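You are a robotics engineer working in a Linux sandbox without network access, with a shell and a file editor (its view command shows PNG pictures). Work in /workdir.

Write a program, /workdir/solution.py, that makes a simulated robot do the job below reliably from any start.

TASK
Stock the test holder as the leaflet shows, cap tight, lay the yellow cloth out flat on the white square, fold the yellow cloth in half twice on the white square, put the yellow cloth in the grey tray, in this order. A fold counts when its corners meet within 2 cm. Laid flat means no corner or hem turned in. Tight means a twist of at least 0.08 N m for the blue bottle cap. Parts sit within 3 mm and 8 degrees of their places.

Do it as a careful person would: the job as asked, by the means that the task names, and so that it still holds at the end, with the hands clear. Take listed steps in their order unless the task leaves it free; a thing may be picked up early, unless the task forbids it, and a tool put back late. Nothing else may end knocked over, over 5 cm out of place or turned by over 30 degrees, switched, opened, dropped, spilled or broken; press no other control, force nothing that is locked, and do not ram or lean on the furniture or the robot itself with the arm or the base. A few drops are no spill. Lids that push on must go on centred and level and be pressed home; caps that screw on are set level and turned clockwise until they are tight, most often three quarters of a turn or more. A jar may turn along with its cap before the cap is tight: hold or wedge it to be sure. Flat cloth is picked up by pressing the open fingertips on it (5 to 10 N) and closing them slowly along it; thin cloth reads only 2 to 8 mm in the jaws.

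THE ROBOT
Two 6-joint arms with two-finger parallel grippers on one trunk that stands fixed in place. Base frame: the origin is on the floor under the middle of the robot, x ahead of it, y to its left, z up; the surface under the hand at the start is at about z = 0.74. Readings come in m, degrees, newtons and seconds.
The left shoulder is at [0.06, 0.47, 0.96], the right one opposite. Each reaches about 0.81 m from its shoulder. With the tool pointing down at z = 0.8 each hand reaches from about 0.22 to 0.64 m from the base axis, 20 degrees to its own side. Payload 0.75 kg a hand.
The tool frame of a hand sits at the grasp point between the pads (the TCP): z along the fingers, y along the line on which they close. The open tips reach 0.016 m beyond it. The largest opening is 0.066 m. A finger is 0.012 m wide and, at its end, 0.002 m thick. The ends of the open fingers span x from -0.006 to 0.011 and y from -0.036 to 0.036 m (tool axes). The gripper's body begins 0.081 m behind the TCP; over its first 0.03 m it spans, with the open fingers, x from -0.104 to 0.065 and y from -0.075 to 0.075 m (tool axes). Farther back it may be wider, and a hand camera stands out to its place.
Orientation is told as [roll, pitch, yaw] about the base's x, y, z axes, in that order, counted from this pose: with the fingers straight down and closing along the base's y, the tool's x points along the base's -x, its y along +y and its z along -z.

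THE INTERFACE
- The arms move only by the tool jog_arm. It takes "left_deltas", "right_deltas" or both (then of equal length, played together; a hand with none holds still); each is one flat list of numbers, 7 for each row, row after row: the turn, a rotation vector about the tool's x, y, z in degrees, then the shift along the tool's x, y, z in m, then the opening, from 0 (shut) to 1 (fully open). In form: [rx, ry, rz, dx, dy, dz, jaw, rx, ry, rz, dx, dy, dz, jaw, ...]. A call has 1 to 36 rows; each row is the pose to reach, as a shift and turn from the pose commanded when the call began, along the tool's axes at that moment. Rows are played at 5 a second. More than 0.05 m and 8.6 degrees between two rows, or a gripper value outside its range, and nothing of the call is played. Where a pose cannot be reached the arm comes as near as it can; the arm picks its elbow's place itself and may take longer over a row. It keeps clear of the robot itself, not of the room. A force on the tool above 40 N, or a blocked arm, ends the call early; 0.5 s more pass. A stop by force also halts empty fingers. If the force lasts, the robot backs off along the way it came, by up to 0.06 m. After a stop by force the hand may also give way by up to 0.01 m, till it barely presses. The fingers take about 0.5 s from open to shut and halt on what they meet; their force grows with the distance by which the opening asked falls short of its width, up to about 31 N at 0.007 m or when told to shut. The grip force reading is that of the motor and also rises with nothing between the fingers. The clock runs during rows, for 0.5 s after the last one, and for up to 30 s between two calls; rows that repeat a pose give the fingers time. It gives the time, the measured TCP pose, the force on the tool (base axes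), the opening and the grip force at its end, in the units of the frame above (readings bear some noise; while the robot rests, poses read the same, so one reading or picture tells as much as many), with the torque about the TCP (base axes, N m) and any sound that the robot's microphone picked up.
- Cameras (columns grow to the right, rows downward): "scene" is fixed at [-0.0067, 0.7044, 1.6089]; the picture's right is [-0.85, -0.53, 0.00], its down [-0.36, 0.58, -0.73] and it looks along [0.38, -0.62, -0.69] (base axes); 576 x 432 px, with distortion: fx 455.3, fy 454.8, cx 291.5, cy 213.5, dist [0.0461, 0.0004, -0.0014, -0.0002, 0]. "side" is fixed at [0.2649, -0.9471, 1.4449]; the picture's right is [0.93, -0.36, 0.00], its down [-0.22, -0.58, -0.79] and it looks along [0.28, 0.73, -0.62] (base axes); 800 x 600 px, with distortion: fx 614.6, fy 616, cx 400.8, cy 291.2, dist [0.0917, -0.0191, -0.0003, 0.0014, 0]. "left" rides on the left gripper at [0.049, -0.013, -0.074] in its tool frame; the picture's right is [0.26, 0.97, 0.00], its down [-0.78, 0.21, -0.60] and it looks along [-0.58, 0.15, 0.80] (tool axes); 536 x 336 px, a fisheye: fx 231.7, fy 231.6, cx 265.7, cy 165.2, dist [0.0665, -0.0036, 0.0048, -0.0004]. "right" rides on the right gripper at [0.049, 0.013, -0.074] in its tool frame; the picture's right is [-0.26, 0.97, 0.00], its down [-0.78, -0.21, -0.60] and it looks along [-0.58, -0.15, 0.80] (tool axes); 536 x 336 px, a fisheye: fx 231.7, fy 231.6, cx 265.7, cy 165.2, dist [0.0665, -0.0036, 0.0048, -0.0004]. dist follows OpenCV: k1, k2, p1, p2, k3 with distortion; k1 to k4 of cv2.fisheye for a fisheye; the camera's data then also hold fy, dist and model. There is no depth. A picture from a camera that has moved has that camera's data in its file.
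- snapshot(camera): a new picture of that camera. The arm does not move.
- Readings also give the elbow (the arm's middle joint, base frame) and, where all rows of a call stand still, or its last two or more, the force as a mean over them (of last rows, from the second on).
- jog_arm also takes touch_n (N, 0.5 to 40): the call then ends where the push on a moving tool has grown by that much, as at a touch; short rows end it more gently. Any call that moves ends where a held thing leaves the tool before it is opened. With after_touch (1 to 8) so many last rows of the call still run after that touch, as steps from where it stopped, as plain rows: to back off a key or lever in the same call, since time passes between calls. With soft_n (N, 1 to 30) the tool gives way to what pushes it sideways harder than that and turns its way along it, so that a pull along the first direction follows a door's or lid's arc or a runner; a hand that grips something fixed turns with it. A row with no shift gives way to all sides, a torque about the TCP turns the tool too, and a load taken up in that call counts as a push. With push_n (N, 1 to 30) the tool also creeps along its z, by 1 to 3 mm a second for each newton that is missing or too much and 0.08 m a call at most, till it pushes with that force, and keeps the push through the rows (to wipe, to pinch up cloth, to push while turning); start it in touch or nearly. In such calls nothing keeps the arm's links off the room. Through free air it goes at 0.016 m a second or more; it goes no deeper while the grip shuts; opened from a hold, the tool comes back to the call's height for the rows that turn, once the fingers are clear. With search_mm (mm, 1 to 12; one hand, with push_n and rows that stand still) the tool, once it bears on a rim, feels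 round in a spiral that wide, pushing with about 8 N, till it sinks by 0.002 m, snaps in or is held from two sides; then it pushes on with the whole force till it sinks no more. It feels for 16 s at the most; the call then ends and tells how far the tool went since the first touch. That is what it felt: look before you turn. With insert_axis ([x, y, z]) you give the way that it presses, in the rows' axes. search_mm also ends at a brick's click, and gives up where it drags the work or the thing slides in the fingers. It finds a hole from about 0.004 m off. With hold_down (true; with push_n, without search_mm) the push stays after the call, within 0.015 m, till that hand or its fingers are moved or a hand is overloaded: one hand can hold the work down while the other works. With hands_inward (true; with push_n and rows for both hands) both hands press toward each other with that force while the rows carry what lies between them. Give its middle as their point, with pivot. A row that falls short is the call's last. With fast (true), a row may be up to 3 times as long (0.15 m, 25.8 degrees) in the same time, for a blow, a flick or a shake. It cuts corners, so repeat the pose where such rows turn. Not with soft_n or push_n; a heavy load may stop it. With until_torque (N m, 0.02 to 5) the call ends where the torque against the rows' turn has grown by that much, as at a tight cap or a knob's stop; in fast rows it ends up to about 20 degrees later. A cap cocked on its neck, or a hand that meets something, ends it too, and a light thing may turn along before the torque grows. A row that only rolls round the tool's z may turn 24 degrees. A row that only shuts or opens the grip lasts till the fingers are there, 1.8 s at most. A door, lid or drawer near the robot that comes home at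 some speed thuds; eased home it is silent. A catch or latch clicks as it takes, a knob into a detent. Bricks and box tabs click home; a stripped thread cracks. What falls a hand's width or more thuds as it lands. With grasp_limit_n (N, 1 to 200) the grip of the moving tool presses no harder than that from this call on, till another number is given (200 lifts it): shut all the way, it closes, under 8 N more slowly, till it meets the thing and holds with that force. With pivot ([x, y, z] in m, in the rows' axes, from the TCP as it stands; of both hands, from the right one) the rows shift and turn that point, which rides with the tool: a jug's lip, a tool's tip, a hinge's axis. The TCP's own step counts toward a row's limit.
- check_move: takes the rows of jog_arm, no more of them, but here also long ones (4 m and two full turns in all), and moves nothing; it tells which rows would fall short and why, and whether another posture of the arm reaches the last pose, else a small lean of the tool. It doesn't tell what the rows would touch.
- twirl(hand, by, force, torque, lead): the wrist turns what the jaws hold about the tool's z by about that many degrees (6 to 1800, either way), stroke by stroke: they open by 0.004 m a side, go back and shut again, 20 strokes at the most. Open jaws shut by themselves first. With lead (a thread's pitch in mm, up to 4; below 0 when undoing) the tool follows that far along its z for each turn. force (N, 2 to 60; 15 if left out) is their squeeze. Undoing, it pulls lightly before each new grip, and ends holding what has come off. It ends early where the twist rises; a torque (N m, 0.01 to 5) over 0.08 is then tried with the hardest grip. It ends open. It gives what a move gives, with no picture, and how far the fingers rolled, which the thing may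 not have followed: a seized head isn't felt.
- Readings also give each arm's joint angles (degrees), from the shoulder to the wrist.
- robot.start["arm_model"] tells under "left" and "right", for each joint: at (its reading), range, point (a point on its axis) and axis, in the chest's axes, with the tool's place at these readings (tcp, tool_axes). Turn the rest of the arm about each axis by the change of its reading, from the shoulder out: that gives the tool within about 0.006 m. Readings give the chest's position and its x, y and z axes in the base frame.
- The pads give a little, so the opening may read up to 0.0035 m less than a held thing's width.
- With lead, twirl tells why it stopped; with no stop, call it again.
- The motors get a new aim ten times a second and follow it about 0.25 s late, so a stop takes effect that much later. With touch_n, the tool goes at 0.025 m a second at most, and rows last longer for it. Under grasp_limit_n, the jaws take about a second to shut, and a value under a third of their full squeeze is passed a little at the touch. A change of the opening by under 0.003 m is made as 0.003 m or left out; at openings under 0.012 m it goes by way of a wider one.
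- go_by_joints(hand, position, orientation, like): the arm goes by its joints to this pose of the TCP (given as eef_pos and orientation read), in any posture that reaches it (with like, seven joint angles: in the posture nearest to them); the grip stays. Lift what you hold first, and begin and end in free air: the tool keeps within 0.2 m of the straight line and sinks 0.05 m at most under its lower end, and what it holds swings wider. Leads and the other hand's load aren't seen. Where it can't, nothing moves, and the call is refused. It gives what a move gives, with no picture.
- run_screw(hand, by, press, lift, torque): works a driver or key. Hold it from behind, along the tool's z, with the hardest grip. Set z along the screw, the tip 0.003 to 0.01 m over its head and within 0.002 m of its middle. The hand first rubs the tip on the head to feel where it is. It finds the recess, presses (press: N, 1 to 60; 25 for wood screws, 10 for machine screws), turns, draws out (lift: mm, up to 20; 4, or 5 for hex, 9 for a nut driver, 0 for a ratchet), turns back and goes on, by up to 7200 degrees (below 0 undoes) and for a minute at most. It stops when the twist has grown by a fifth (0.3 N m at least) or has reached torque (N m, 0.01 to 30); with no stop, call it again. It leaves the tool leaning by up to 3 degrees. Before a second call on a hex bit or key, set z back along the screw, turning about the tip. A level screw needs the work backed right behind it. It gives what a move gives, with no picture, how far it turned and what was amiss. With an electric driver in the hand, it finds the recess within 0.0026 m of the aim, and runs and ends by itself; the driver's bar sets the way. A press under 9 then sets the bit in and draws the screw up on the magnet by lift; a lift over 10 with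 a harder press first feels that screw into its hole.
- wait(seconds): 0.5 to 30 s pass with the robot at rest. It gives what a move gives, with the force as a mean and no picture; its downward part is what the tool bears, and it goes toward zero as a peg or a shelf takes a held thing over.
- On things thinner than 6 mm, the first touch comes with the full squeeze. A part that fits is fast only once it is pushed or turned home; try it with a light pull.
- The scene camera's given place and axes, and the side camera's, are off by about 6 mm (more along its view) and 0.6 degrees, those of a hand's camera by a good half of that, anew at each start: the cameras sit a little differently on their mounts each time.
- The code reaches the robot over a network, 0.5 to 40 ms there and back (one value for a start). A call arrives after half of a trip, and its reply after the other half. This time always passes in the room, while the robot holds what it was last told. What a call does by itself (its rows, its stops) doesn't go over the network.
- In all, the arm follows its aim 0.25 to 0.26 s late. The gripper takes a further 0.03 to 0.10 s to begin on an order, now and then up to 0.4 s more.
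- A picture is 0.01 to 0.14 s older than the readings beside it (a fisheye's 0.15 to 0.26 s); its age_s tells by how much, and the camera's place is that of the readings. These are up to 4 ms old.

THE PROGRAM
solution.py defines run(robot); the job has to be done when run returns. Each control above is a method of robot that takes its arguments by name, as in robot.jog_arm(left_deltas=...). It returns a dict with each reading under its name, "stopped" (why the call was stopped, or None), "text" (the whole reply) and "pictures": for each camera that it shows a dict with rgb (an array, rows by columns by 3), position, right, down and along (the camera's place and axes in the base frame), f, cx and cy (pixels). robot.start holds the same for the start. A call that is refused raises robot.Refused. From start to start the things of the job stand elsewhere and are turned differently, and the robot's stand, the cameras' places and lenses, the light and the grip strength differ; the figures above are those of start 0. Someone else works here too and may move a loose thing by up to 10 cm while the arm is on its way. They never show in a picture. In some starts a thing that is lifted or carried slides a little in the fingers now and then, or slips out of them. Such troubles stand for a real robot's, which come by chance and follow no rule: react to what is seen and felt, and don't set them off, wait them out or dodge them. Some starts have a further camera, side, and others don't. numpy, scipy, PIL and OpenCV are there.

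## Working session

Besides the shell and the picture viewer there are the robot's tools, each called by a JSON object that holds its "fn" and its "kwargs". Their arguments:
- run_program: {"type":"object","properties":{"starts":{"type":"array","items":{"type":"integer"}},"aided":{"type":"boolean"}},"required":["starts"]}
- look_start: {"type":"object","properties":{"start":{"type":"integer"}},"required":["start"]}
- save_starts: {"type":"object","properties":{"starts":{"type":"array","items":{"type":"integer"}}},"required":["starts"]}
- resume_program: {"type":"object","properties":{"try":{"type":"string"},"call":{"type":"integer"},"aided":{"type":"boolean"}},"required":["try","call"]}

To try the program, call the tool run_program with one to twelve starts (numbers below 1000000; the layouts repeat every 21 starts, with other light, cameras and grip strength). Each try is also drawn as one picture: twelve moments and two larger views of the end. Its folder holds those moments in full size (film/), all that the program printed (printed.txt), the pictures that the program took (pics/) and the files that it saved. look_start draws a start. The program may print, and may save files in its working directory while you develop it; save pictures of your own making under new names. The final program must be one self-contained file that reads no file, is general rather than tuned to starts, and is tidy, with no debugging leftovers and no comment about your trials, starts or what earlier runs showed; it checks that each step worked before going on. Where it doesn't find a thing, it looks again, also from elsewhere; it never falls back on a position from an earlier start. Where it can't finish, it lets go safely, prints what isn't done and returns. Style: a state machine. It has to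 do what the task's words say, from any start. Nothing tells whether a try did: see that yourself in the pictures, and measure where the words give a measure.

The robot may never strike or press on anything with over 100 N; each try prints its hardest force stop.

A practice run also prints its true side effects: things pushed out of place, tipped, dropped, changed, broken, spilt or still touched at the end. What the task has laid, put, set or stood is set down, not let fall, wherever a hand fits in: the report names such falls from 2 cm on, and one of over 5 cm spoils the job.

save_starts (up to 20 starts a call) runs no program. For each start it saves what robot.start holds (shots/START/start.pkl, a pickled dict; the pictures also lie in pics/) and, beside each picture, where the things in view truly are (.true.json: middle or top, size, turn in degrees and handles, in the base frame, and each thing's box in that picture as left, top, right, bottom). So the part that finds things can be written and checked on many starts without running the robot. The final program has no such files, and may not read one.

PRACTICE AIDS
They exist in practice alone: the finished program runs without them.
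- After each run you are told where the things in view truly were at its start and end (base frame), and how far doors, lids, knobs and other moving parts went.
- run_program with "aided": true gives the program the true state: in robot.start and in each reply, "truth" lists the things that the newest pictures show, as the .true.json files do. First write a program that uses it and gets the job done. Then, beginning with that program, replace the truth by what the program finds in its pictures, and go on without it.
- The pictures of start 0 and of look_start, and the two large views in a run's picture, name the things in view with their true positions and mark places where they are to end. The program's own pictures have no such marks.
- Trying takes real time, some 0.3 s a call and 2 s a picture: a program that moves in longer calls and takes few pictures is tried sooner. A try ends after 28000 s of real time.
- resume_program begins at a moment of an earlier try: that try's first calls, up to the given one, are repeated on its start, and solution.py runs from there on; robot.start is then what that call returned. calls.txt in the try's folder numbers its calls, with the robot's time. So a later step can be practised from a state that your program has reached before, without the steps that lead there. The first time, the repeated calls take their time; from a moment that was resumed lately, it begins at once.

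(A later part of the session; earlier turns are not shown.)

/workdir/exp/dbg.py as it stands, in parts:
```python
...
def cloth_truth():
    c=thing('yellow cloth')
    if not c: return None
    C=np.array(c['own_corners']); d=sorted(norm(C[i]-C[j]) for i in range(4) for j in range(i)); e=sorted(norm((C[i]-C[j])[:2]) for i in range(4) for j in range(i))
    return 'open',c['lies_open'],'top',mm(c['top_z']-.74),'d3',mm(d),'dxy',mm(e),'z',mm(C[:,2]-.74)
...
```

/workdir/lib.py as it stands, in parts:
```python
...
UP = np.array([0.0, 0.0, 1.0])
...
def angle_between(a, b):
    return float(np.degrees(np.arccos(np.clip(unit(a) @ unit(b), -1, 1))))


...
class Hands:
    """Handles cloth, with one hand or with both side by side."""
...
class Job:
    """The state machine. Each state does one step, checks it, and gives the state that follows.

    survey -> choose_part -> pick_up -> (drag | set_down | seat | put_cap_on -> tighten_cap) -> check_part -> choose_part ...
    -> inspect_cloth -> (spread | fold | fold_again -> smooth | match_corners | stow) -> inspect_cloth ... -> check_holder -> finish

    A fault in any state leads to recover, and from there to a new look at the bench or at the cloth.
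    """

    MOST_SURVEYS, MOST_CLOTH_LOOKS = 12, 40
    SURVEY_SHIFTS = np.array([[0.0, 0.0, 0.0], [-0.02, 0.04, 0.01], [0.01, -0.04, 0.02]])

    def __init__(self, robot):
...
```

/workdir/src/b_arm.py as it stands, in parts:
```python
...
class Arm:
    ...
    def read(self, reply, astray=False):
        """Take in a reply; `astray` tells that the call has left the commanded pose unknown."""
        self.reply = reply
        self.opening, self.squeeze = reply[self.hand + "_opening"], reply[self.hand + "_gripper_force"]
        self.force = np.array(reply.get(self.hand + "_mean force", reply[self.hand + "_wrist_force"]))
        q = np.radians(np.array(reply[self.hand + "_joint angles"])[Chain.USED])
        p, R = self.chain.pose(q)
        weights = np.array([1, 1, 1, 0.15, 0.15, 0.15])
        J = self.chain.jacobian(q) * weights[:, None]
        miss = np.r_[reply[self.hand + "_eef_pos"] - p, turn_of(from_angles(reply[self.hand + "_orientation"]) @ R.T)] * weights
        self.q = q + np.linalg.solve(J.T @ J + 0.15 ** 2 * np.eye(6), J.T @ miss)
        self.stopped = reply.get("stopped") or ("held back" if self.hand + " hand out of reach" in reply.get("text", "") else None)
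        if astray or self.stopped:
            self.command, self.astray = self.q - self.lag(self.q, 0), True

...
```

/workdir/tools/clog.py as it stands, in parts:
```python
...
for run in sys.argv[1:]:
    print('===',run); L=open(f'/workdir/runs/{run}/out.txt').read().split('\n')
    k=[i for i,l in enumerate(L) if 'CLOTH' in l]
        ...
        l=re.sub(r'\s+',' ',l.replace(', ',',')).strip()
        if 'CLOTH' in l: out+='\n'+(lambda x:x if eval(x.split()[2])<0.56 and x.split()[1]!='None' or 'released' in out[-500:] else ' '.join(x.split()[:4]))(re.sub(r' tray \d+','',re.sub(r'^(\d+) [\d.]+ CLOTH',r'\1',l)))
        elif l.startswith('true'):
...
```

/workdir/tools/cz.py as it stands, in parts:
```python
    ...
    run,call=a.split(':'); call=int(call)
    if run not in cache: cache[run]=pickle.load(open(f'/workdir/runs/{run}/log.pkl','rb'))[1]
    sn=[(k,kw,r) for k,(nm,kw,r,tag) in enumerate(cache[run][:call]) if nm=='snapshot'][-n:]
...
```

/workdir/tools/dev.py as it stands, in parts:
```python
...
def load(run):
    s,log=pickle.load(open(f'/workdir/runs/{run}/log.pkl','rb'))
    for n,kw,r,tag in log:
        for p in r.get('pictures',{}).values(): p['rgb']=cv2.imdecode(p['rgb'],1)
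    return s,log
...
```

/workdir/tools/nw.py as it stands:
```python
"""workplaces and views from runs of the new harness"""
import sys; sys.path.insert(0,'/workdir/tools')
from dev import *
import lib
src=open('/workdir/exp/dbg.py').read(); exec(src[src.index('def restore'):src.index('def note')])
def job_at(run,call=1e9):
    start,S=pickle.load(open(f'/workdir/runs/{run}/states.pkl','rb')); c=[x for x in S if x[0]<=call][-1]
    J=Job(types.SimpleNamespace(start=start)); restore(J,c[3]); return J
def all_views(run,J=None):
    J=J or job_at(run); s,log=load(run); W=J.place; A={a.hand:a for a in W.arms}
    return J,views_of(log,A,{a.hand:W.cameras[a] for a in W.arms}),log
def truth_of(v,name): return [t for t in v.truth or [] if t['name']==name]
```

{"fn": "resume_program", "kwargs": {"try": "048_start59", "call": 194, "aided": true}}

```text
start 59: the program ran to its end; ended at 375 s after 49 calls; force stops 0; side effects: none; picture: runs/050_start59/film.png
truly, at the start (base frame, m): cleaner bottle middle [0.572, -0.107, 0.776], turned 79.0 degrees; black loupe middle [0.518, -0.3, 0.755], turned -3.0 degrees; orange brush middle [0.579, -0.196, 0.745], turned -164.0 degrees; green test cell middle [0.571, -0.294, 0.765], turned 42.0 degrees; green test cell middle [0.657, -0.187, 0.765], turned -159.0 degrees; green test cell middle [0.662, -0.395, 0.765], turned -113.0 degrees; blue bottle cap middle [0.62, -0.387, 0.747], turned -159.0 degrees; yellow cloth middle [0.33, -0.18, 0.76], its own corners [[0.309, -0.111, 0.741], [0.261, -0.184, 0.741], [0.305, -0.255, 0.741], [0.412, -0.165, 0.74]], 26% lying open; white square top [0.435, 0.09, 0.74], turned -90.0 degrees; grey tray top [0.341, -0.456, 0.743], turned -91.0 degrees;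 grey tray middle [0.341, -0.456, 0.751], turned -91.0 degrees; green safe speaker middle [0.347, -0.586, 0.756], turned -90.0 degrees; silver power switch middle [0.305, -0.586, 0.757], turned -90.0 degrees; green safe speaker middle [0.347, -0.622, 0.756], turned -90.0 degrees; silver power switch middle [0.305, -0.622, 0.757], turned -90.0 degrees; white parts board middle [0.325, -0.64, 0.747], turned -90.0 degrees
truly, at the end (base frame, m): cleaner bottle middle [0.572, -0.107, 0.776], turned 79.0 degrees; black loupe middle [0.518, -0.3, 0.755], turned -3.0 degrees; orange brush middle [0.579, -0.196, 0.745], turned -164.0 degrees; green test cell middle [0.571, -0.294, 0.765], turned 42.0 degrees; green test cell middle [0.657, -0.187, 0.765], turned -159.0 degrees; green test cell middle [0.662, -0.395, 0.765], turned -113.0 degrees; blue bottle cap middle [0.62, -0.387, 0.747], turned -159.0 degrees; yellow cloth middle [0.399, 0.085, 0.744], its own corners [[0.486, 0.153, 0.741], [0.456, 0.213, 0.741], [0.444, -0.046, 0.741], [0.457, 0.013, 0.741]], 48% lying open; white square top [0.435, 0.09, 0.74], turned -90.0 degrees; grey tray top [0.341, -0.456, 0.743], turned -91.0 degrees; blue t-shirt middle [0.505, 0.417, 0.757], its own corners (two of the hem, then the upper outer ends) [[0.35, 0.239, 0.767], [0.602, 0.361, 0.796], [0.644, 0.41, 0.799], [0.304, 0.541, 0.744]], the middle of its top edge [0.587, 0.537, 0.757], 30% lying open; leaflet middle [0.814, -0.296, 0.873], turned -88.0 degrees; grey tray middle [0.341, -0.456, 0.751], turned -91.0 degrees
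```

```bash
cd /workdir; cat runs/049_start26/out.txt runs/050_start59/out.txt; python3 tools/sh.py 2 400 049_start26; python3 tools/cz.py 4 0.15 8 049_start26:40 050_start59:60
```

```text
RESUMED /workdir/runs/048_start26/states.pkl inspect_cloth
164 264.9 CLOTH None 0.98  [398, 29] 2 [257, 247, 251] [249, 249, 249] gaps [3, 5, 11, 13] sq 190 tray 625 
    true open 0.95 top 19 d3 [238, 250, 251, 254, 348, 354] dxy [238, 250, 251, 254, 348, 354] z [6, 3, 1, 1]
   Slide 0.3 [('l', [504, 131], -34), ('r', [505, -74], 40)] turn 0 way 
      pressed [-0.521 -0.341  3.596] [-0.786 -0.552  2.647]
      short [3.117 7.625 0.   ] [ 2.999 -3.962  0.   ]
182 289.2 CLOTH None 1.0  [458, 51] 3 [255, 249, 256] [254, 248, 247] gaps [6, 3, 18, 4] sq 171 tray 655 
    true open 0.96 top 12 d3 [240, 247, 253, 256, 347, 357] dxy [239, 247, 253, 256, 347, 357] z [12, 3, 1, 1]
MIN 8.835395236810049 1798211459.4999802
END 182 289.2
RESUMED /workdir/runs/048_start59/states.pkl inspect_cloth
207 315.3 CLOTH 1 0.53  [382, 92] -2 [129, 130, 129] [263, 264, 259] gaps [3, 8, 8, 5] sq 138 tray 677 
    true open 0.52 top 13 d3 [3, 13, 245, 248, 256, 259] dxy [3, 13, 245, 248, 256, 259] z [2, 1, 1, 2]
      took 0.046 [('l', 0.002)]
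     up8 24 tip [-1,2,56] 2.0 open 0.43 top 73 [82,75,1] [69,124,1] [68,-135,1] [73,-78,1] max 259
     left 31 tip [0,2,55] 48.8 open 0.49 top 20 [91,77,1] [69,124,1] [68,-135,1] [76,-78,1] max 259
      took 0.046 [('l', 0.0017)]
     up16 42 tip [1,1,57] 1.7 open 0.43 top 74 [92,64,1] [69,124,1] [68,-135,1] [79,-74,1] max 259
     left 49 tip [1,0,56] 49.3 open 0.48 top 20 [101,65,1] [69,124,1] [68,-135,1] [78,-76,1] max 259
MIN 13.313676913579306 1798212319.044555
END 243 375.3
```

View /workdir/view/b.png

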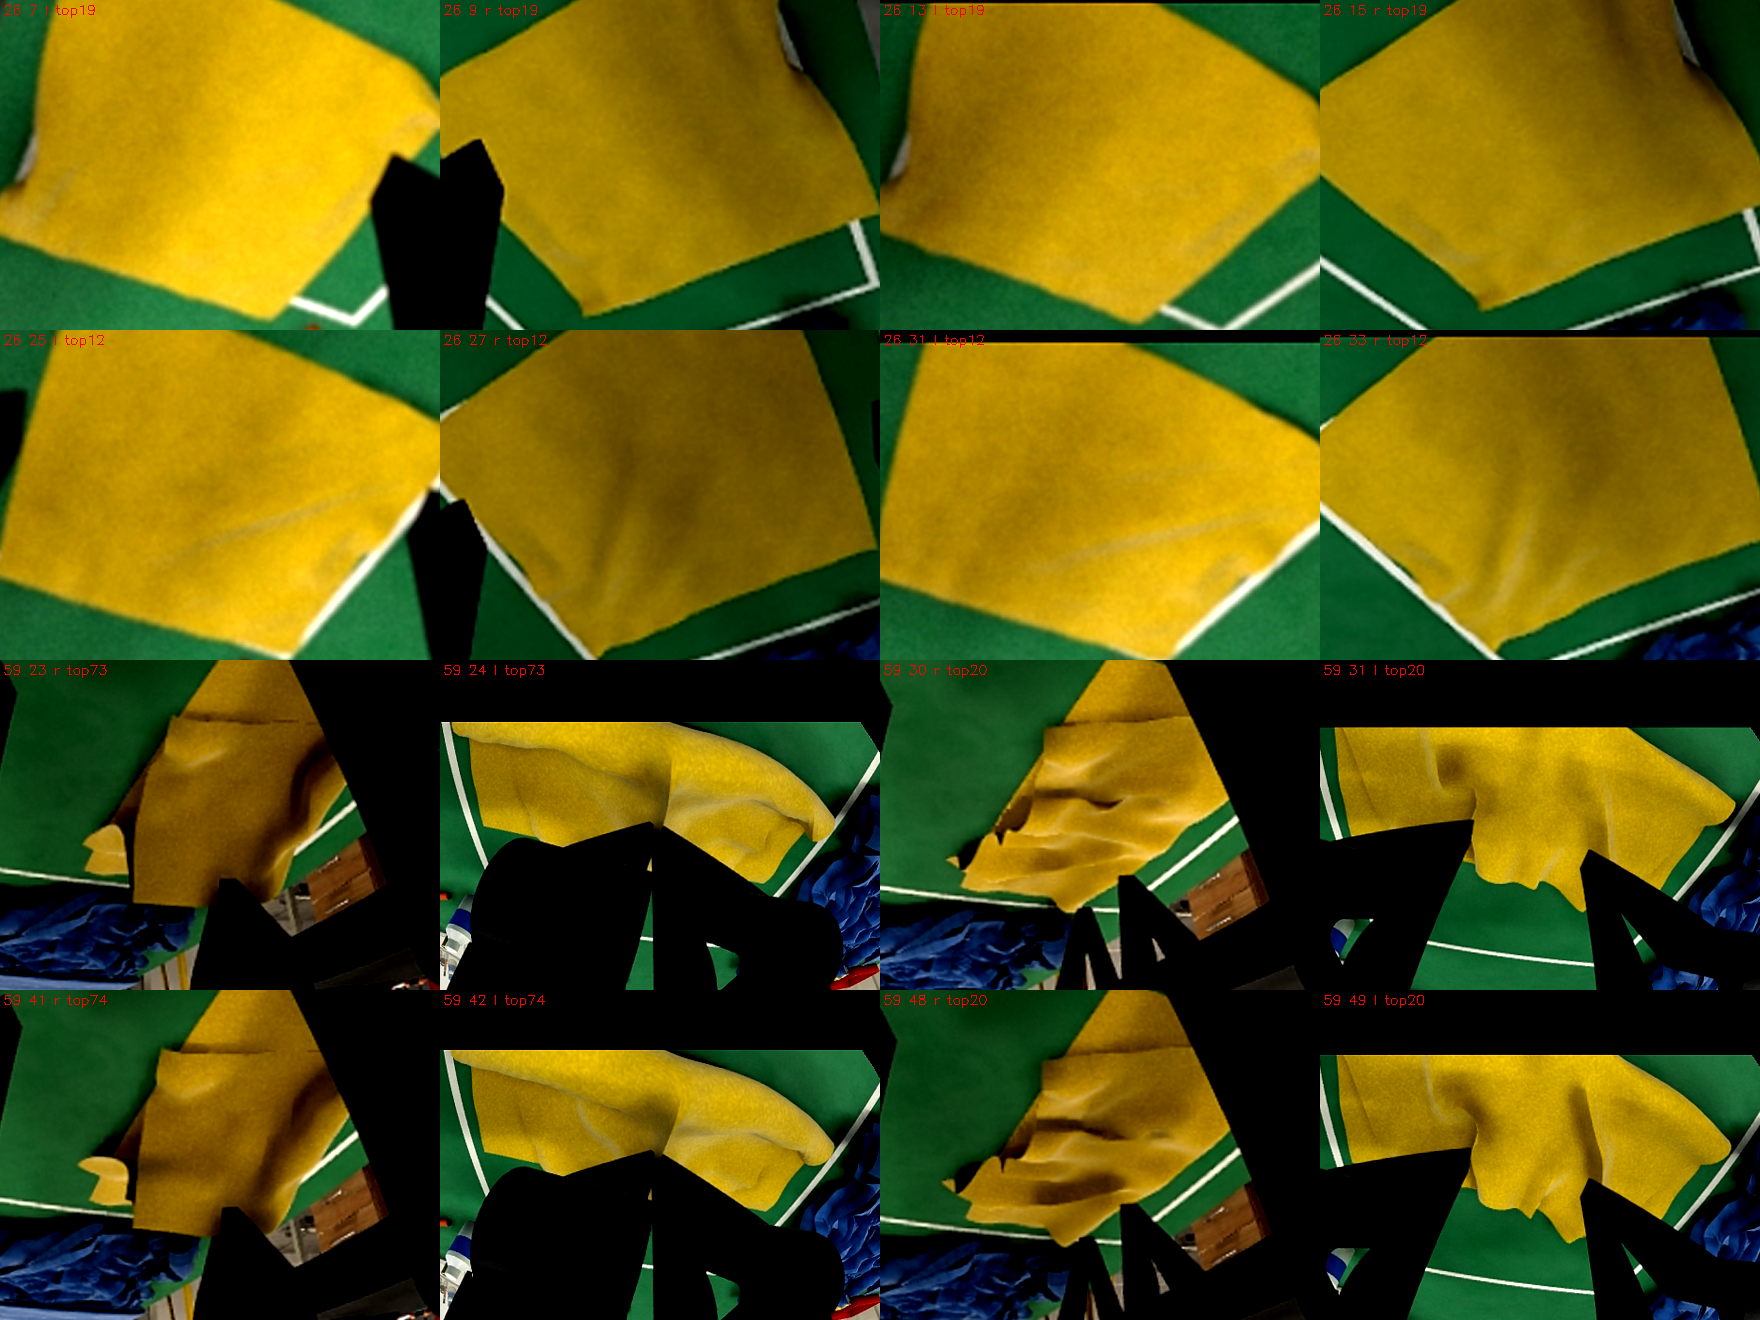

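```bash
cd /workdir; cat > /tmp/ep.py <<'E'
import sys; sys.path.insert(0,'/workdir/tools')
from nw import *
for run in sys.argv[1:]:
    J=job_at(run); W=J.place; s,log=pickle.load(open(f'/workdir/runs/{run}/log.pkl','rb')); truth=None; done=-99
    for k,(n,kw,r,tag) in enumerate(log):
        if r.get('truth'):
            t=[t for t in r['truth'] if t['name']=='yellow cloth']
            if t: truth=t[0]
        if n=='jog_arm' and tag in('fold_again','stow') and k>done+12:
            for a in W.arms:
                d=kw.get(a.hand+'_deltas')
                if d and len(d)==7 and abs(d[-1]*66-45)<0.5 and d[5]>0.004:
                    done=k; a.read(r); p,R=a.pose; T=[p+R@(Hands.TIP+[0,sg*(a.opening/2+.001),0]) for sg in (1,-1)]; C=np.array(truth['own_corners'])
                    if tag=='fold_again':
                        T.sort(key=lambda t:-t[1]); C=C[np.argsort(-C[:,1])[:2]]
                        j=k+1
                        while log[j][0]!='jog_arm' or log[j][1].get(a.hand+'_deltas',[1])[-1]>0: j+=1
                        while log[j+1][0]=='jog_arm' and log[j+1][1][a.hand+'_deltas'][-1]==0 and np.abs(log[j+1][1][a.hand+'_deltas']).max()<1e-9: j+=1
                        z=(T[0][2]-W.bench-abs(R[2,0])*.00425)
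                        out=[x for x in open(f'/workdir/runs/{run}/out.txt') if 'released' in x and abs(int(x.split()[1])-k)<40]
                        print(run[4:],k,'drop %.2f z %.1f'%((T[1][2]-T[0][2])*1e3,z*1e3),'lean',round(angle_between(R[:,2],-UP)),'corners-outer',[((c-T[0])*1e3)[:2].round().astype(int).tolist()+[round((c[2]-.74)*1e3)] for c in C],'open',log[j][2][a.hand+'_opening'],'|',out[0].split('top')[1].strip().replace(', ',',').replace('corners','') if out else '')
E
python3 /tmp/ep.py $(cd runs; ls -d 046_start* 048_start* | grep -v "start29\|start51")
```

```text
start23 496 drop 1.37 z -0.3 lean 9 corners-outer [[47, -13, 4], [46, -18, 4]] open 0.0036 | 23  [-8,25,20] [1,41,1] [2,36,10] [6,34,22] max 26
start34 421 drop 1.02 z -0.6 lean 5 corners-outer [[49, -9, 1], [49, -10, 5]] open 0.0057 | 16  [-8,43,12] [-6,48,14] [-11,50,14] [1,47,1] max 18
start38 256 drop 1.12 z -1.9 lean 2 corners-outer [[63, -13, 1], [63, -16, 2]] open 0.0038 | 22  [-31,56,21] [3,59,1] [2,59,2] [-10,61,17] max 40
start39 511 drop 1.27 z -0.5 lean 3 corners-outer [[53, -13, 5], [51, -15, 3]] open 0.0133 | 30  [-148,59,1] [-2,46,1] [5,41,1] [17,45,6] max 166
start41 297 drop 1.28 z -0.4 lean 3 corners-outer [[51, -14, 2], [51, -15, 1]] open 0.0102 | 20  [5,45,2] [-6,36,14] [6,44,1] [-1,46,1] max 19
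start42 386 drop 1.16 z -1.3 lean 7 corners-outer [[57, -13, 9], [58, -14, 1]] open 0.0038 | 25  [2,54,6] [-30,53,25] [5,52,2] [0,53,2] max 42
start59 300 drop 1.01 z -1.2 lean 2 corners-outer [[59, -14, 1], [61, -16, 1]] open 0.0051 | 24  [-14,46,23] [3,57,1] [4,55,4] [-4,48,24] max 30
start62 471 drop 1.25 z -0.2 lean 3 corners-outer [[53, -11, 1], [54, -14, 2]] open 0.003 | 21  [32,44,11] [1,45,1] [1,48,1] [36,52,13] max 38
start38 240 drop 1.21 z -0.6 lean 2 corners-outer [[62, -9, 1], [63, -13, 1]] open 0.0112 | 35  [-166,87,1] [1,69,1] [-1,71,3] [-7,57,14] max 168
start47 304 drop 1.31 z 0.9 lean 5 corners-outer [[50, -6, 1], [51, -8, 1]] open 0.0106 | 17  [-19,65,13] [-2,59,1] [-5,58,4] [-10,64,12] max 22
start59 209 drop 1.26 z -0.9 lean 2 corners-outer [[56, -15, 1], [56, -18, 2]] open 0.0029 | 27  [2,59,13] [-23,45,27] [3,66,1] [-3,62,2] max 42
start62 387 drop 1.26 z 0.1 lean 3 corners-outer [[51, -17, 1], [50, -19, 11]] open 0.0029 | 34  [-10,71,3] [-20,33,7] [-177,79,1] [5,57,1] max 184
start80 268 drop 0.68 z -6.0 lean 2 corners-outer [[62, -15, 5], [65, -17, 6]] open 0.0021 | 20  [8,72,13] [0,63,1] [-1,64,1] [18,71,12] max 23
```

```bash
cd /workdir; wc src/*.py; cat src/i_cloth.py | head -520
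```

```text
   175    705   5490 src/a_geometry.py
   302   1989  15934 src/b_arm.py
   237   1390  11697 src/c_views.py
   206   1418  10567 src/d_shapes.py
   317   2031  16351 src/e_scene.py
   243   1535  13425 src/f_room.py
   182   1380  10595 src/g_parts.py
   229   1150  11129 src/h_stock.py
   829   5290  44948 src/i_cloth.py
   243    983  10069 src/j_job.py
  2963  17871 150205 total


# ---------------------------------------------------------------- seeing the cloth

CLOTH_GRID = Grid([0.18, -0.72], [0.76, 0.54], 0.002)
CLOTH_SIDE = 0.25


def flat(heading):
    return toward(heading)[:2]


class Tip:
    """A pointed place of the cloth's outline, and how much it differs from a corner that lies flat."""

    def __init__(self, point, inward, oddness):
        self.point, self.inward, self.oddness = point, inward, oddness


class Outline:
    """The cloth as seen from above."""

    def __init__(self, views, z):
        grid = CLOTH_GRID
        yellow, seen = np.ones(grid.shape, np.float32), np.zeros(grid.shape, bool)
        for view in views:
            sees, rgb = grid.look(view, z)
            yellow[sees] = np.minimum(yellow[sees], likeness("cloth", rgb))
            seen |= sees
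        patches, count = ndimage.label(ndimage.binary_opening((yellow > 0.5) & seen, np.ones((3, 3))))
        sizes = np.bincount(patches.ravel())[1:]
        if not count or sizes.max() * grid.cell ** 2 < 0.003:
            raise Moved("the cloth is not to be seen")
        self.mask = ndimage.binary_fill_holes(ndimage.binary_closing(patches == 1 + sizes.argmax(), iterations=2))
        self.whole = seen[ndimage.binary_dilation(self.mask, iterations=2)].mean() > 0.998
        self.measure()

    def measure(self):
        grid = CLOTH_GRID
        self.share, self.centre = self.mask.sum() * (grid.cell / CLOTH_SIDE) ** 2, grid.xy[self.mask].mean(0)
        self.inside = (ndimage.distance_transform_edt(self.mask) - ndimage.distance_transform_edt(~self.mask)) * grid.cell
        border = max(cv2.findContours(self.mask.astype(np.uint8), cv2.RETR_EXTERNAL, cv2.CHAIN_APPROX_NONE)[0], key=len)
        self.border = border[:, 0] * grid.cell + grid.low
        self.box = cv2.boxPoints(cv2.minAreaRect(self.border.astype(np.float32))).astype(float)
        self.sides = norm(self.box[1:3] - self.box[:2]) + grid.cell
        self.gaps = norm(self.box[:, None] - self.border).min(1)
        self.tips = self.find_tips()

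    def depth_at(self, X):
        return CLOTH_GRID.read(self.inside + 1, X) - 1

    def reach(self, point, heading):
        """How far the cloth goes on from a point."""
        steps = np.arange(0.0, 0.4, 0.001)
        return steps[np.argmax(self.depth_at(point + steps[:, None] * flat(heading)) < 0)]

    def axis_near(self, heading):
        """The heading along a side of the cloth that comes nearest to a given one."""
        return heading + wrap(4 * (heading_of(self.box[1] - self.box[0]) - heading)) / 4

    def widths(self, heading):
        """The cloth's length along a heading, near its one side, in the middle and near its other side."""
        spots = [self.centre + flat(heading + side) * max(self.reach(self.centre, heading + side) - 0.025, 0) * abs(side) / 90
                 for side in (90, 0, -90)]
        return np.array([self.reach(spot, heading) + self.reach(spot, heading + 180) for spot in spots])

    def corner(self, heading):
        return self.border[np.argmax(self.border @ flat(heading))]

    def lies_flat(self, lenient):
        """Whether four whole hems show, skewed or not. If lenient, the very tip of a corner may stand up."""
        corners = np.array([self.corner(self.axis_near(0) + turn) for turn in (45, 135, 225, 315)])
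        hems, depths = norm(corners - np.roll(corners, 1, 0)), self.depth_at(np.linspace(corners, np.roll(corners, 1, 0), 30)[2:-2])
        shortest, bulge = (0.2325, 0.017) if lenient else (0.239, 0.0125)
        return self.share > 1.0 and hems.min() > shortest and -0.015 < depths.min() and depths.max() < bulge

    def folds(self, lenient):
        """How many times the cloth is neatly folded in half: 0 if it lies flat, None if it is in disorder."""
        widths = np.array([self.widths(self.axis_near(0) + turn) for turn in (0, 90)])
        halved = widths.mean(1) < 0.75 * CLOTH_SIDE
        if not halved.any():
            return 0 if self.lies_flat(lenient) else None
        least, most = np.where(halved, 0.113, 0.238), np.where(halved, 0.141 if halved.all() else 0.137, 0.27)
        return int(halved.sum()) if np.all((least < widths.min(1)) & (widths.max(1) < most)) and self.gaps.max() < 0.017 else None

    def midway(self, point, heading):
        """The middle of the cloth on a line through a point."""
        return point + flat(heading) * (self.reach(point, heading) - self.reach(point, heading + 180)) / 2

    def find_tips(self):
        lengths = np.r_[0, np.cumsum(norm(np.diff(self.border, axis=0)))]
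        border = np.stack([np.interp(np.arange(0, lengths[-1], 0.002), lengths, column) for column in self.border.T], 1)
        smooth, angles = ndimage.gaussian_filter1d(border, 1.0, axis=0, mode="wrap"), []
        for reach in (26, 13):
            back, ahead = (unit(np.roll(smooth, k, 0) - smooth) for k in (reach, -reach))
            inward = unit(back + ahead)
            angles.append(np.where(self.depth_at(smooth + 0.008 * inward) > 0.002,
                                   np.degrees(np.arccos(np.clip(np.sum(back * ahead, 1), -1, 1))), 180))
        sharpest = (angles[1] == ndimage.minimum_filter1d(angles[1], 25, mode="wrap")) & (angles[1] < 150)
        return [Tip(border[k], inward[k], (abs(angles[0][k] - 93) + abs(angles[1][k] - 96)) / 40) for k in np.flatnonzero(sharpest)]

    def spot_near(self, point, closing, opening):
        """The place nearest to a point where both fingertips, closing along a heading, come down on cloth."""
        spots = CLOTH_GRID.xy[self.mask]
        spots = spots[norm(spots - point) < 0.08]
        half = flat(closing) * opening / 2
        good = np.minimum(self.depth_at(spots + half), self.depth_at(spots - half)) > 0.009
        return spots[good][np.argmin(norm(spots[good] - point))] if good.any() else None

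    def hems(self, tried):
        """Pairs of tips that may be the ends of one hem, with a cost for each, the likeliest first.
        Tips at the places that have been tried count as less likely."""
        pairs = []
        for first, second in itertools.combinations(self.tips, 2):
            span = second.point - first.point
            across = (self.border - first.point) @ unit([-span[1], span[0]])
            beyond = min(across.max(), -across.min())
            length = (norm(span) - CLOTH_SIDE) / (0.02 if norm(span) > CLOTH_SIDE else 0.1 - 0.08 * self.share)
            again = sum(norm(tip.point - xy) < 0.06 for tip in (first, second) for xy in tried) * (0.3 + 0.9 * ramp(self.share, 0.9, 0.7))
            if norm(span) > 0.12:
                pairs.append((min(first.oddness, 2) + min(second.oddness, 2) + abs(length) + beyond / 0.02 + again, first, second))
        return sorted(pairs, key=lambda pair: pair[0])


class Overlap:
    """Where the once folded cloth lay when it was folded again, which tells how far its upper half misses the lower."""

    BACK, ROUNDING = 0.04, 0.005

    def __init__(self, before):
        self.along = along = before.axis_near(-90)
        middle = before.midway(before.centre, along + 90)
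        self.length = before.reach(middle, along) + before.reach(middle, along + 180)
        self.end = middle + flat(along) * before.reach(middle, along)
        self.point = self.end - flat(along) * self.BACK + flat(along + 90) * 0.03
        self.edges = self.reaches(before)
        self.edges[2] = self.length / 2 - self.ROUNDING - self.edges[0]

    def reaches(self, outline):
        return np.array([outline.reach(self.point, self.along + turn) for turn in (0, 90, 180, 270)])

    def miss(self, after):
        """A half that lies too far shows beyond the old edge; one that lies short leaves the fold half as far behind."""
        ahead, left, back, right = self.reaches(after) - self.edges
        note("edges", np.array([ahead, left, back, right]) * 1e3)
        return flat(self.along) * (ahead if ahead > 0.004 else min(-2 * back, 0.0)) + flat(self.along + 90) * (max(left, 0) - max(right, 0))


# ---------------------------------------------------------------- handling the cloth

class Pinch:
    """Where a hand takes the cloth; its fingers close across the heading. `inward` leads to more of the cloth."""

    def __init__(self, hands, arm, spot, heading, inward):
        self.arm, self.spot, self.heading, self.inward = arm, spot, heading, at_height(unit(inward), 0.0)
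        self.cost, self.pose = hands.pose(arm, hands.point(spot), heading, level=True)
        if self.pose and hands.place.clearance([self.pose], hands.OPENING, cloth=False)[0] < 0.004:
            self.cost, self.pose = np.inf, None


class Straddle:
    """One fingertip presses on a spot of the folded cloth, while the other, lower by a drop, moves toward it or away."""

    MOST_TILT = 14.0

    def __init__(self, hands, arm, spot, inward, side, drop, span):
        self.hands, self.arm, self.spot, self.inward, self.drop, self.span = hands, arm, spot, toward(inward), drop, span
        self.heading, self.sense, self.middle = inward + side, -np.sign(side), hands.point(spot, abs(drop) / 2)
        self.cost, self.shut = hands.pose(arm, self.middle, self.heading, True, self.tilt_at(0.0))
        self.pose = self.shut and self.pose_at(span)
        if self.pose and (arm.joints_for(*self.pose, margin=1.0) is None
                          or hands.place.clearance([self.pose], span, cloth=False)[0] < 0.004):
            self.cost, self.pose = np.inf, None

    def tilt_at(self, opening):
        return self.sense * np.clip(np.degrees(np.arctan2(self.drop, opening + 0.002)), -self.MOST_TILT, self.MOST_TILT)

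    def pose_at(self, opening):
        (p, R), T = self.shut, rotation(toward(self.heading) * np.radians(self.tilt_at(opening) - self.tilt_at(0.0)))
        return self.middle + T @ (p - self.middle) - self.inward * opening / 2, T @ R

    def push_at(self, opening, force):
        return self.arm.command_to_push(self.arm.joints_for(*self.pose_at(opening), margin=-9.0), force)

    def scrape_to(self, goal, force):
        """Open or shut the fingers slowly, pushing with a force."""
        arm = self.arm
        while True:
            openings = np.r_[np.linspace(arm.opening, goal, 2 + int(abs(goal - arm.opening) / 0.004))[1:], goal]
            if play({arm: [self.push_at(opening, force) for opening in openings]}, goal):
                return
            arm.check_stop()
            arm.jaw = arm.opening / arm.MAX_OPENING


class EdgePinch(Straddle):
    """Takes all layers at an edge: the outer fingertip scrapes over the bench and pushes them up into a ridge."""

    OUTSIDE, INSIDE, PUSH, DRAG = 0.005, 0.04, 6.5, 2.5

    def __init__(self, hands, arm, edge, inward, side, drop):
        super().__init__(hands, arm, edge + flat(inward) * self.INSIDE, inward, side, drop, self.OUTSIDE + self.INSIDE)

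    def take(self):
        hands, arm = self.hands, self.arm
        hands.hover({arm: self.pose}, self.span)
        hands.shift({arm: self.pose}, UP * 0.004, step=0.015)
        play({arm: [self.push_at(self.span, -UP * self.PUSH)]})
        self.scrape_to(0.0, self.inward * self.DRAG - UP * self.PUSH)
        arm.grip(0.0, rows=2)
        note("shut", (hands.tip(arm) - at_height(self.spot, hands.place.bench)) * 1e3, arm.opening, arm.squeeze)


class Stroke(Straddle):
    """Smooths a pinched edge out: one fingertip holds the layers down, and the other brushes over them to the edge."""

    START, RISE, PUSH = 0.004, 0.007, 4.0

    @classmethod
    def plan(cls, hands, edge, heading):
        strokes = [cls(hands, arm, edge - flat(heading + change) * Arm.MAX_OPENING, heading + change + 180, side, -cls.RISE, Arm.MAX_OPENING)
                   for change in (0, 10, -10, 20, -20) for arm in hands.place.arms for side in (90, -90)]
        for stroke in strokes:
            stroke.cost += angle_between(stroke.inward, -toward(heading)) / 10 + 2 * norm(stroke.arm.pose[0] - stroke.middle)
        return Course.best((stroke for stroke in strokes if stroke.pose and stroke.arm.path_through(stroke.way_in(), start=stroke.pose)),
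                           "smooth the cloth", 20)

    def way_in(self):
        p, R = self.pose_at(self.START)
        return [(p + self.inward * back + UP * height, R) for back, height in ((0.03, 0.06), (0.03, 0.018), (0.0, 0.011), (0.0, 0.0))]

    def run(self):
        hands, arm, way = self.hands, self.arm, self.way_in()
        hands.place.park(hands.place.other(arm))
        hands.approach({arm: way[0]}, self.START)
        hands.lead({arm: way[1:]}, step=0.012)
        play({arm: [self.push_at(self.START, -UP * self.PUSH)]})
        note("pressed", (hands.tip(arm) - hands.point(self.spot)) * 1e3)
        self.scrape_to(self.span, -UP * self.PUSH)
        note("stroked", (hands.tip(arm) - hands.point(self.spot) + self.inward * self.span / 2) * 1e3)
        hands.shift({arm: self.pose}, UP * 0.055 + self.inward * 0.01, step=0.02)


class Hands:
    """Handles cloth, with one hand or with both side by side."""

    OPENING, PUSH, THINNEST, SINGLE = 0.046, 4.0, 0.001, 0.0027
    TIP, TIP_WIDTH = np.array([0.004, 0.0, 0.016]), 0.0085

    def __init__(self, place):
        self.place = place

    def point(self, xy, height=0.0):
        return at_height(xy, self.place.bench + height)

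    def pose(self, arm, tip, heading, level, tilt=0.0):
        """The cost and the pose that bring the fingertips to a point, closing across a heading. If `level`, the
        line between them is tilted about that heading by no more than the given angle."""
        best, way = (np.inf, None), heading if level else arm.heading_to(tip)
        steepest = 55 + 29 * ramp(tip[2] - self.place.bench, 0.03, 0.12)
        for lean in np.arange(steepest, -40 if level else 0, -2):
            R = tool_axes(way, lean, heading - way)
            if R[2, 0] > np.sin(np.radians(steepest - 14)) and steepest < 70:
                continue
            R = rotation(toward(heading) * np.radians(tilt)) @ R
            p = tip - R @ self.TIP + UP * (abs(R[2, 0]) * self.TIP_WIDTH / 2 + self.floor(arm))
            q = arm.joints_for(p, R)
            cost = np.inf if q is None else arm.strain(q) + (lean / 45) ** 2 + 0.2 - 0.9 * R[:, 2] @ toward(arm.heading_to(tip))
            if cost < best[0]:
                best = cost, (p, R)
        return best

    @staticmethod
    def floor(arm):
        """How much higher than reckoned a hand meets the bench, going by its last pinches of a single layer."""
        return np.median(arm.touches[-3:]) if arm.touches else 0.0

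    def tip(self, arm):
        p, R = arm.pose
        return p + R @ self.TIP

    def pinches(self, arm, outline, point, heading):
        """The ways to pinch the cloth near a point, the best first; it is best with the given heading."""
        ways = []
        for change in (0, 22, -22, 45, -45, 68, -68, 90):
            spot = outline.spot_near(point, heading + change + 90, self.OPENING)
            for flip in (0, 180) if spot is not None else ():
                ways.append(Pinch(self, arm, spot, heading + change + flip, spot - point))
                ways[-1].cost += abs(change) / 25 + (norm(spot - point) - self.OPENING / 2 - 0.01) / 0.02
        return sorted((pinch for pinch in ways if pinch.pose), key=lambda pinch: pinch.cost)

    def approach(self, poses, opening):
        """Take each hand to a pose, whichever has to go first."""
        for attempt in range(4):
            try:
                for arm in list(poses)[::(-1) ** attempt]:
                    self.place.travel(arm, poses[arm], opening=opening)
                return
            except Blocked:
                if attempt == 3:
                    raise
                if attempt > 0:
                    self.place.park_both()

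    def hover(self, poses, opening):
        """Take the hands over their poses; a hand that has none keeps away."""
        if len(poses) == 1:
            self.place.park(self.place.other(*poses))
        self.approach({arm: (p + UP * 0.06, R) for arm, (p, R) in poses.items()}, opening)

    def lead(self, ways, **options):
        """Lead the hands through their poses, and on to the last even if the cloth slips."""
        while not move(ways, **options):
            for arm in ways:
                arm.check_stop()
            arm, way = next(iter(ways.items()))
            nearest = int(np.argmin([norm(p - arm.pose[0]) for p, _ in way]))
            note("lead stopped", arm.stopped, [(a.opening, a.squeeze) for a in ways])
            ways = {arm: way[nearest:] for arm, way in ways.items()}

    def shift(self, poses, vector, **options):
        self.lead({arm: [(p + vector, R)] for arm, (p, R) in poses.items()}, **options)

    def nip(self, poses, opening):
        """Press the open fingertips on the cloth, close them slowly along it and lift them a little."""
        self.shift(poses, UP * 0.003, step=0.015)
        pushes = {arm: [arm.command_to_push(arm.joints_for(*pose, margin=-9.0), -UP * self.PUSH)] for arm, pose in poses.items()}
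        play(pushes)
        while not play({arm: push * (1 + int(max(arm.opening for arm in poses) / 0.004)) for arm, push in pushes.items()}, 0.0):
            for arm in poses:
                arm.check_stop()
                arm.jaw = arm.opening / arm.MAX_OPENING
        heights = {arm: self.tip(arm)[2] - abs(R[2, 0]) * self.TIP_WIDTH / 2 - self.place.bench for arm, (_, R) in poses.items()}
        self.shift(poses, UP * 0.012, step=0.006, rest=2)
        for arm, height in heights.items():
            if arm.opening < self.SINGLE:
                arm.touches.append(np.clip(height - 0.002, -0.012, 0.004))
        note("took", opening, [(arm.hand[0], arm.opening) for arm in poses])

    def take(self, pinches, retry):
        """Pinch the cloth up with each hand; one that comes up empty may try again with a wider span."""
        poses = {pinch.arm: pinch.pose for pinch in pinches}
        self.hover(poses, self.OPENING)
        self.nip(poses, self.OPENING)
        for pinch in pinches if retry else ():
            arm, (p, R) = pinch.arm, pinch.pose
            if arm.opening < self.THINNEST and arm.joints_for(p + pinch.inward * 0.01, R) is not None:
                arm.move([(p + UP * 0.03, R)])
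                arm.grip(self.OPENING + 0.012)
                self.nip({arm: (p + pinch.inward * 0.01, R)}, self.OPENING + 0.012)
        if min(arm.opening for arm in poses) < self.THINNEST:
            self.open_out(poses)
            raise Moved("the fingers did not get hold of the cloth")

    def open_out(self, poses, ends=None):
        """Open the fingertips lightly pressed down, which flattens what they pinched; they may glide on meanwhile."""
        def at(share, *heights):
            return {arm: [(p + UP * height, R) for height in heights for p, R in [between(pose, (ends or poses)[arm], share)]]
                    for arm, pose in poses.items()}

        self.lead(at(0.0, -0.006), step=0.005)
        self.lead(at(0.15, -0.006), step=0.012, opening=0.014)
        self.lead(at(0.55, -0.006), step=0.006, rest=0 if ends else 4, opening=self.OPENING + 0.003)
        if ends:
            self.lead(at(1.0, -0.006), step=0.008)
        self.lead(at(0.9, 0.015, 0.06), step=0.02)

    def stretch(self):
        """Draw the hands apart until the cloth between them is taut. Gives their distance."""
        left, right = arms = self.place.arms
        poses, span = [arm.pose for arm in arms], self.tip(left) - self.tip(right)
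        for more in np.arange(0.016, 0.33 - norm(span), 0.016):
            self.lead({arm: [(p + unit(span) * more * share, R)] for arm, (p, R), share in zip(arms, poses, (0.5, -0.5))})
            short = norm(span) + more - norm(self.tip(left) - self.tip(right))
            if short > 0.011 or min(left.opening, right.opening) < self.THINNEST:
                break
        note("stretch", round(norm(span), 3), round(norm(self.tip(left) - self.tip(right)), 3), left.opening, right.opening)
        return norm(self.tip(left) - self.tip(right))

    def look(self, centre, z=0.003):
        """The cloth's outline, seen from both sides if it can be."""
        place, views, stands = self.place, [], {}
        for arm in place.arms:
            side = np.sign(arm.chain.shoulder[1])
            way = np.array([centre[0] - 0.08, centre[1] + 0.19 * side, 0.0]) - at_height(arm.chain.shoulder, 0.0)
            if norm(way) < 0.66:
                stands[arm] = at_height(arm.chain.shoulder + unit(way) * np.clip(norm(way), 0.28, 0.52), place.bench + 0.28)
            else:
                place.park(arm)
        for lean in (8, 32):
            self.approach({arm: (p, tool_axes(heading_of(centre - p[:2]) - 12 * np.sign(arm.chain.shoulder[1]), lean))
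                           for arm, p in stands.items()}, Arm.MAX_OPENING)
            views += [place.look(arm) for arm in stands]
        note(views=views)
        return Outline(views, place.bench + z)

    def find(self, spots, z):
        """The cloth's whole outline, looked for at one place after another."""
        for spot in spots:
            with contextlib.suppress(Moved):
                outline = self.look(spot, z)
                return outline if outline.whole else self.look(outline.centre, z)
        raise Moved("the cloth is not to be seen")


class Course:
    """A way to take the cloth with one hand or two, carry it, and lay it down so that it trails behind them.

    A station is the point between the hands, its height, the share of the turn that they have made, and maybe a tilt.
    """

    def __init__(self, hands, pinches, turn):
        self.hands, self.pinches, self.turn = hands, pinches, turn
        self.here = np.mean([pinch.spot for pinch in pinches], 0)
        self.width = 2 * norm(pinches[0].spot - self.here)
        self.cost = sum(pinch.cost for pinch in pinches) + abs(turn) / 100

    def ways(self, stations, width):
        """Each hand's poses at some stations, and the cost of the worst of them."""
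        hands, ways, worst = self.hands, {pinch.arm: [] for pinch in self.pinches}, 0.0
        for (xy, height, share, *tilt), pinch in itertools.product(stations, self.pinches):
            aside = about("z", self.turn * share) @ at_height(unit(pinch.spot - self.here), 0.0) * width / 2
            cost, pose = hands.pose(pinch.arm, hands.point(xy, height) + aside, pinch.heading + self.turn * share,
                                    height < 0.035 or bool(tilt), *tilt)
            if pose is None:
                return None, np.inf
            ways[pinch.arm].append(pose)
            worst = max(worst, cost)
        return ways, worst

    def works(self, ways, starts):
        """Whether the hands can go through their poses, clear of things and of each other."""
        if not ways or min(self.hands.place.clearance(way, self.hands.OPENING, cloth=False).min() for way in ways.values()) < 0.002:
            return False
        counts = np.max([arm.rows_needed(way, 0.05, starts[arm]) for arm, way in ways.items()], axis=0)
        paths = [arm.path_through(way, counts, starts[arm]) for arm, way in ways.items()]
        if any(path is None for path in paths):
            return False
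        return len(ways) == 1 or min(Arm.gap_to(*ways, *pair) for pair in zip(*paths)) > 0.015

    def rate(self, stations, width=None):
        """Add the cost of going through some stations; it is endless where that cannot be done."""
        ways, cost = self.ways([(self.here, 0.001, 0.0)] + stations, width or self.width) if self.cost < np.inf else (None, 0)
        self.cost += cost if self.works(ways, {pinch.arm: pinch.pose for pinch in self.pinches}) else np.inf

    def follow(self, stations, width, step):
        self.hands.lead(self.ways(stations, width)[0], step=step)
        note(*["slipped"] * int(min(pinch.arm.opening for pinch in self.pinches) < self.hands.THINNEST))

    def poses_at(self, station, width):
        return {arm: way[0] for arm, way in self.ways([station], width)[0].items()}

    @staticmethod
    def best(courses, what, most=4):
        """The cheapest of the first few courses that can be run."""
        usable = list(itertools.islice((course for course in courses if course.cost < np.inf), most))
        if not usable:
            raise NoWay(f"the hands find no way to {what}")
        return min(usable, key=lambda course: course.cost)


class Draw(Course):
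    """Draws the cloth by its edge along a heading to a point. The strip beyond the fingers hangs down, so they
    stay above it, land with a step back, and open as they glide on: then it is not turned under."""

    GLIDE, BACK_STEP = 0.065, 0.012

    def landing(self, edge, heading):
        self.way = flat(heading)
        self.end = edge - self.way * (self.hands.OPENING / 2 - 0.003)
        self.touch = self.end - self.way * self.GLIDE
        return [(self.touch + self.way * self.BACK_STEP, 0.032, 1.0), (self.touch, 0.003, 1.0)]

    def glide_end(self):
        return [(self.end, 0.0, 1.0)]

    def let_go(self, width):
        self.hands.open_out(self.poses_at((self.touch, 0.0, 1.0), width), self.poses_at(*self.glide_end(), width))


class Tow(Draw):
    """Draws the cloth over the bench by one tip, which also pulls it out to its length."""

    def __init__(self, hands, pinch, end):
        heading = heading_of(end - pinch.spot)
        super().__init__(hands, [pinch], np.clip(wrap(heading + 180 - heading_of(pinch.inward)), -45, 45))
        self.middle = end - flat(heading) * 0.14
        landing = self.landing(end, heading)
        run = self.touch - self.here
        self.stations = [(self.here, 0.04, 0.0), (self.here + 0.45 * run, np.clip(norm(run) / 2, 0.04, 0.1), 0.5)] + landing
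        self.rate(self.stations + self.glide_end())

    @classmethod
    def plan(cls, hands, outline, goal, tried):
        way, options = unit(goal - outline.centre), []
        for arm, tip in itertools.product(hands.place.arms, outline.tips):
            end = goal + way * 0.15
            end = end - flat(arm.heading_to(end)) * max(arm.distance_to(end) - 0.66, 0)
            gain = min((tip.point - outline.centre) @ way, 0.1) + 0.5 * (end - goal) @ way
            cost = 0.3 * tip.oddness - gain / 0.02 + 2 * sum(norm(tip.point - xy) < 0.04 for xy in tried)
            if arm.distance_to(tip.point) < 0.74 and (end - tip.point) @ way > 0.06:
                options += [(cost + pinch.cost, pinch, end) for pinch in hands.pinches(arm, outline, tip.point, heading_of(tip.inward) + 90)[:4]]
        return cls.best((cls(hands, pinch, end) for _, pinch, end in sorted(options, key=lambda option: option[0])), "get at the cloth", 1)

    def run(self):
        self.hands.take(self.pinches, retry=True)
        self.follow(self.stations, 0.0, 0.03)
        self.let_go(0.0)


class Lay(Draw):
    """Lifts the cloth by two tips, stretches it between the hands, and lays it down toward the robot or away from it."""

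    HEIGHT = 0.27

    def __init__(self, hands, outline, pinches, home):
        span = pinches[0].spot - pinches[1].spot
        super().__init__(hands, pinches, wrap(90 - heading_of(span)))
        self.away = (outline.centre - self.here) @ flat(-self.turn) < 0
        heading, self.middle = (0, home) if self.away else (180, np.array([hands.place.square.origin[0] - 0.055, home[1]]))
```

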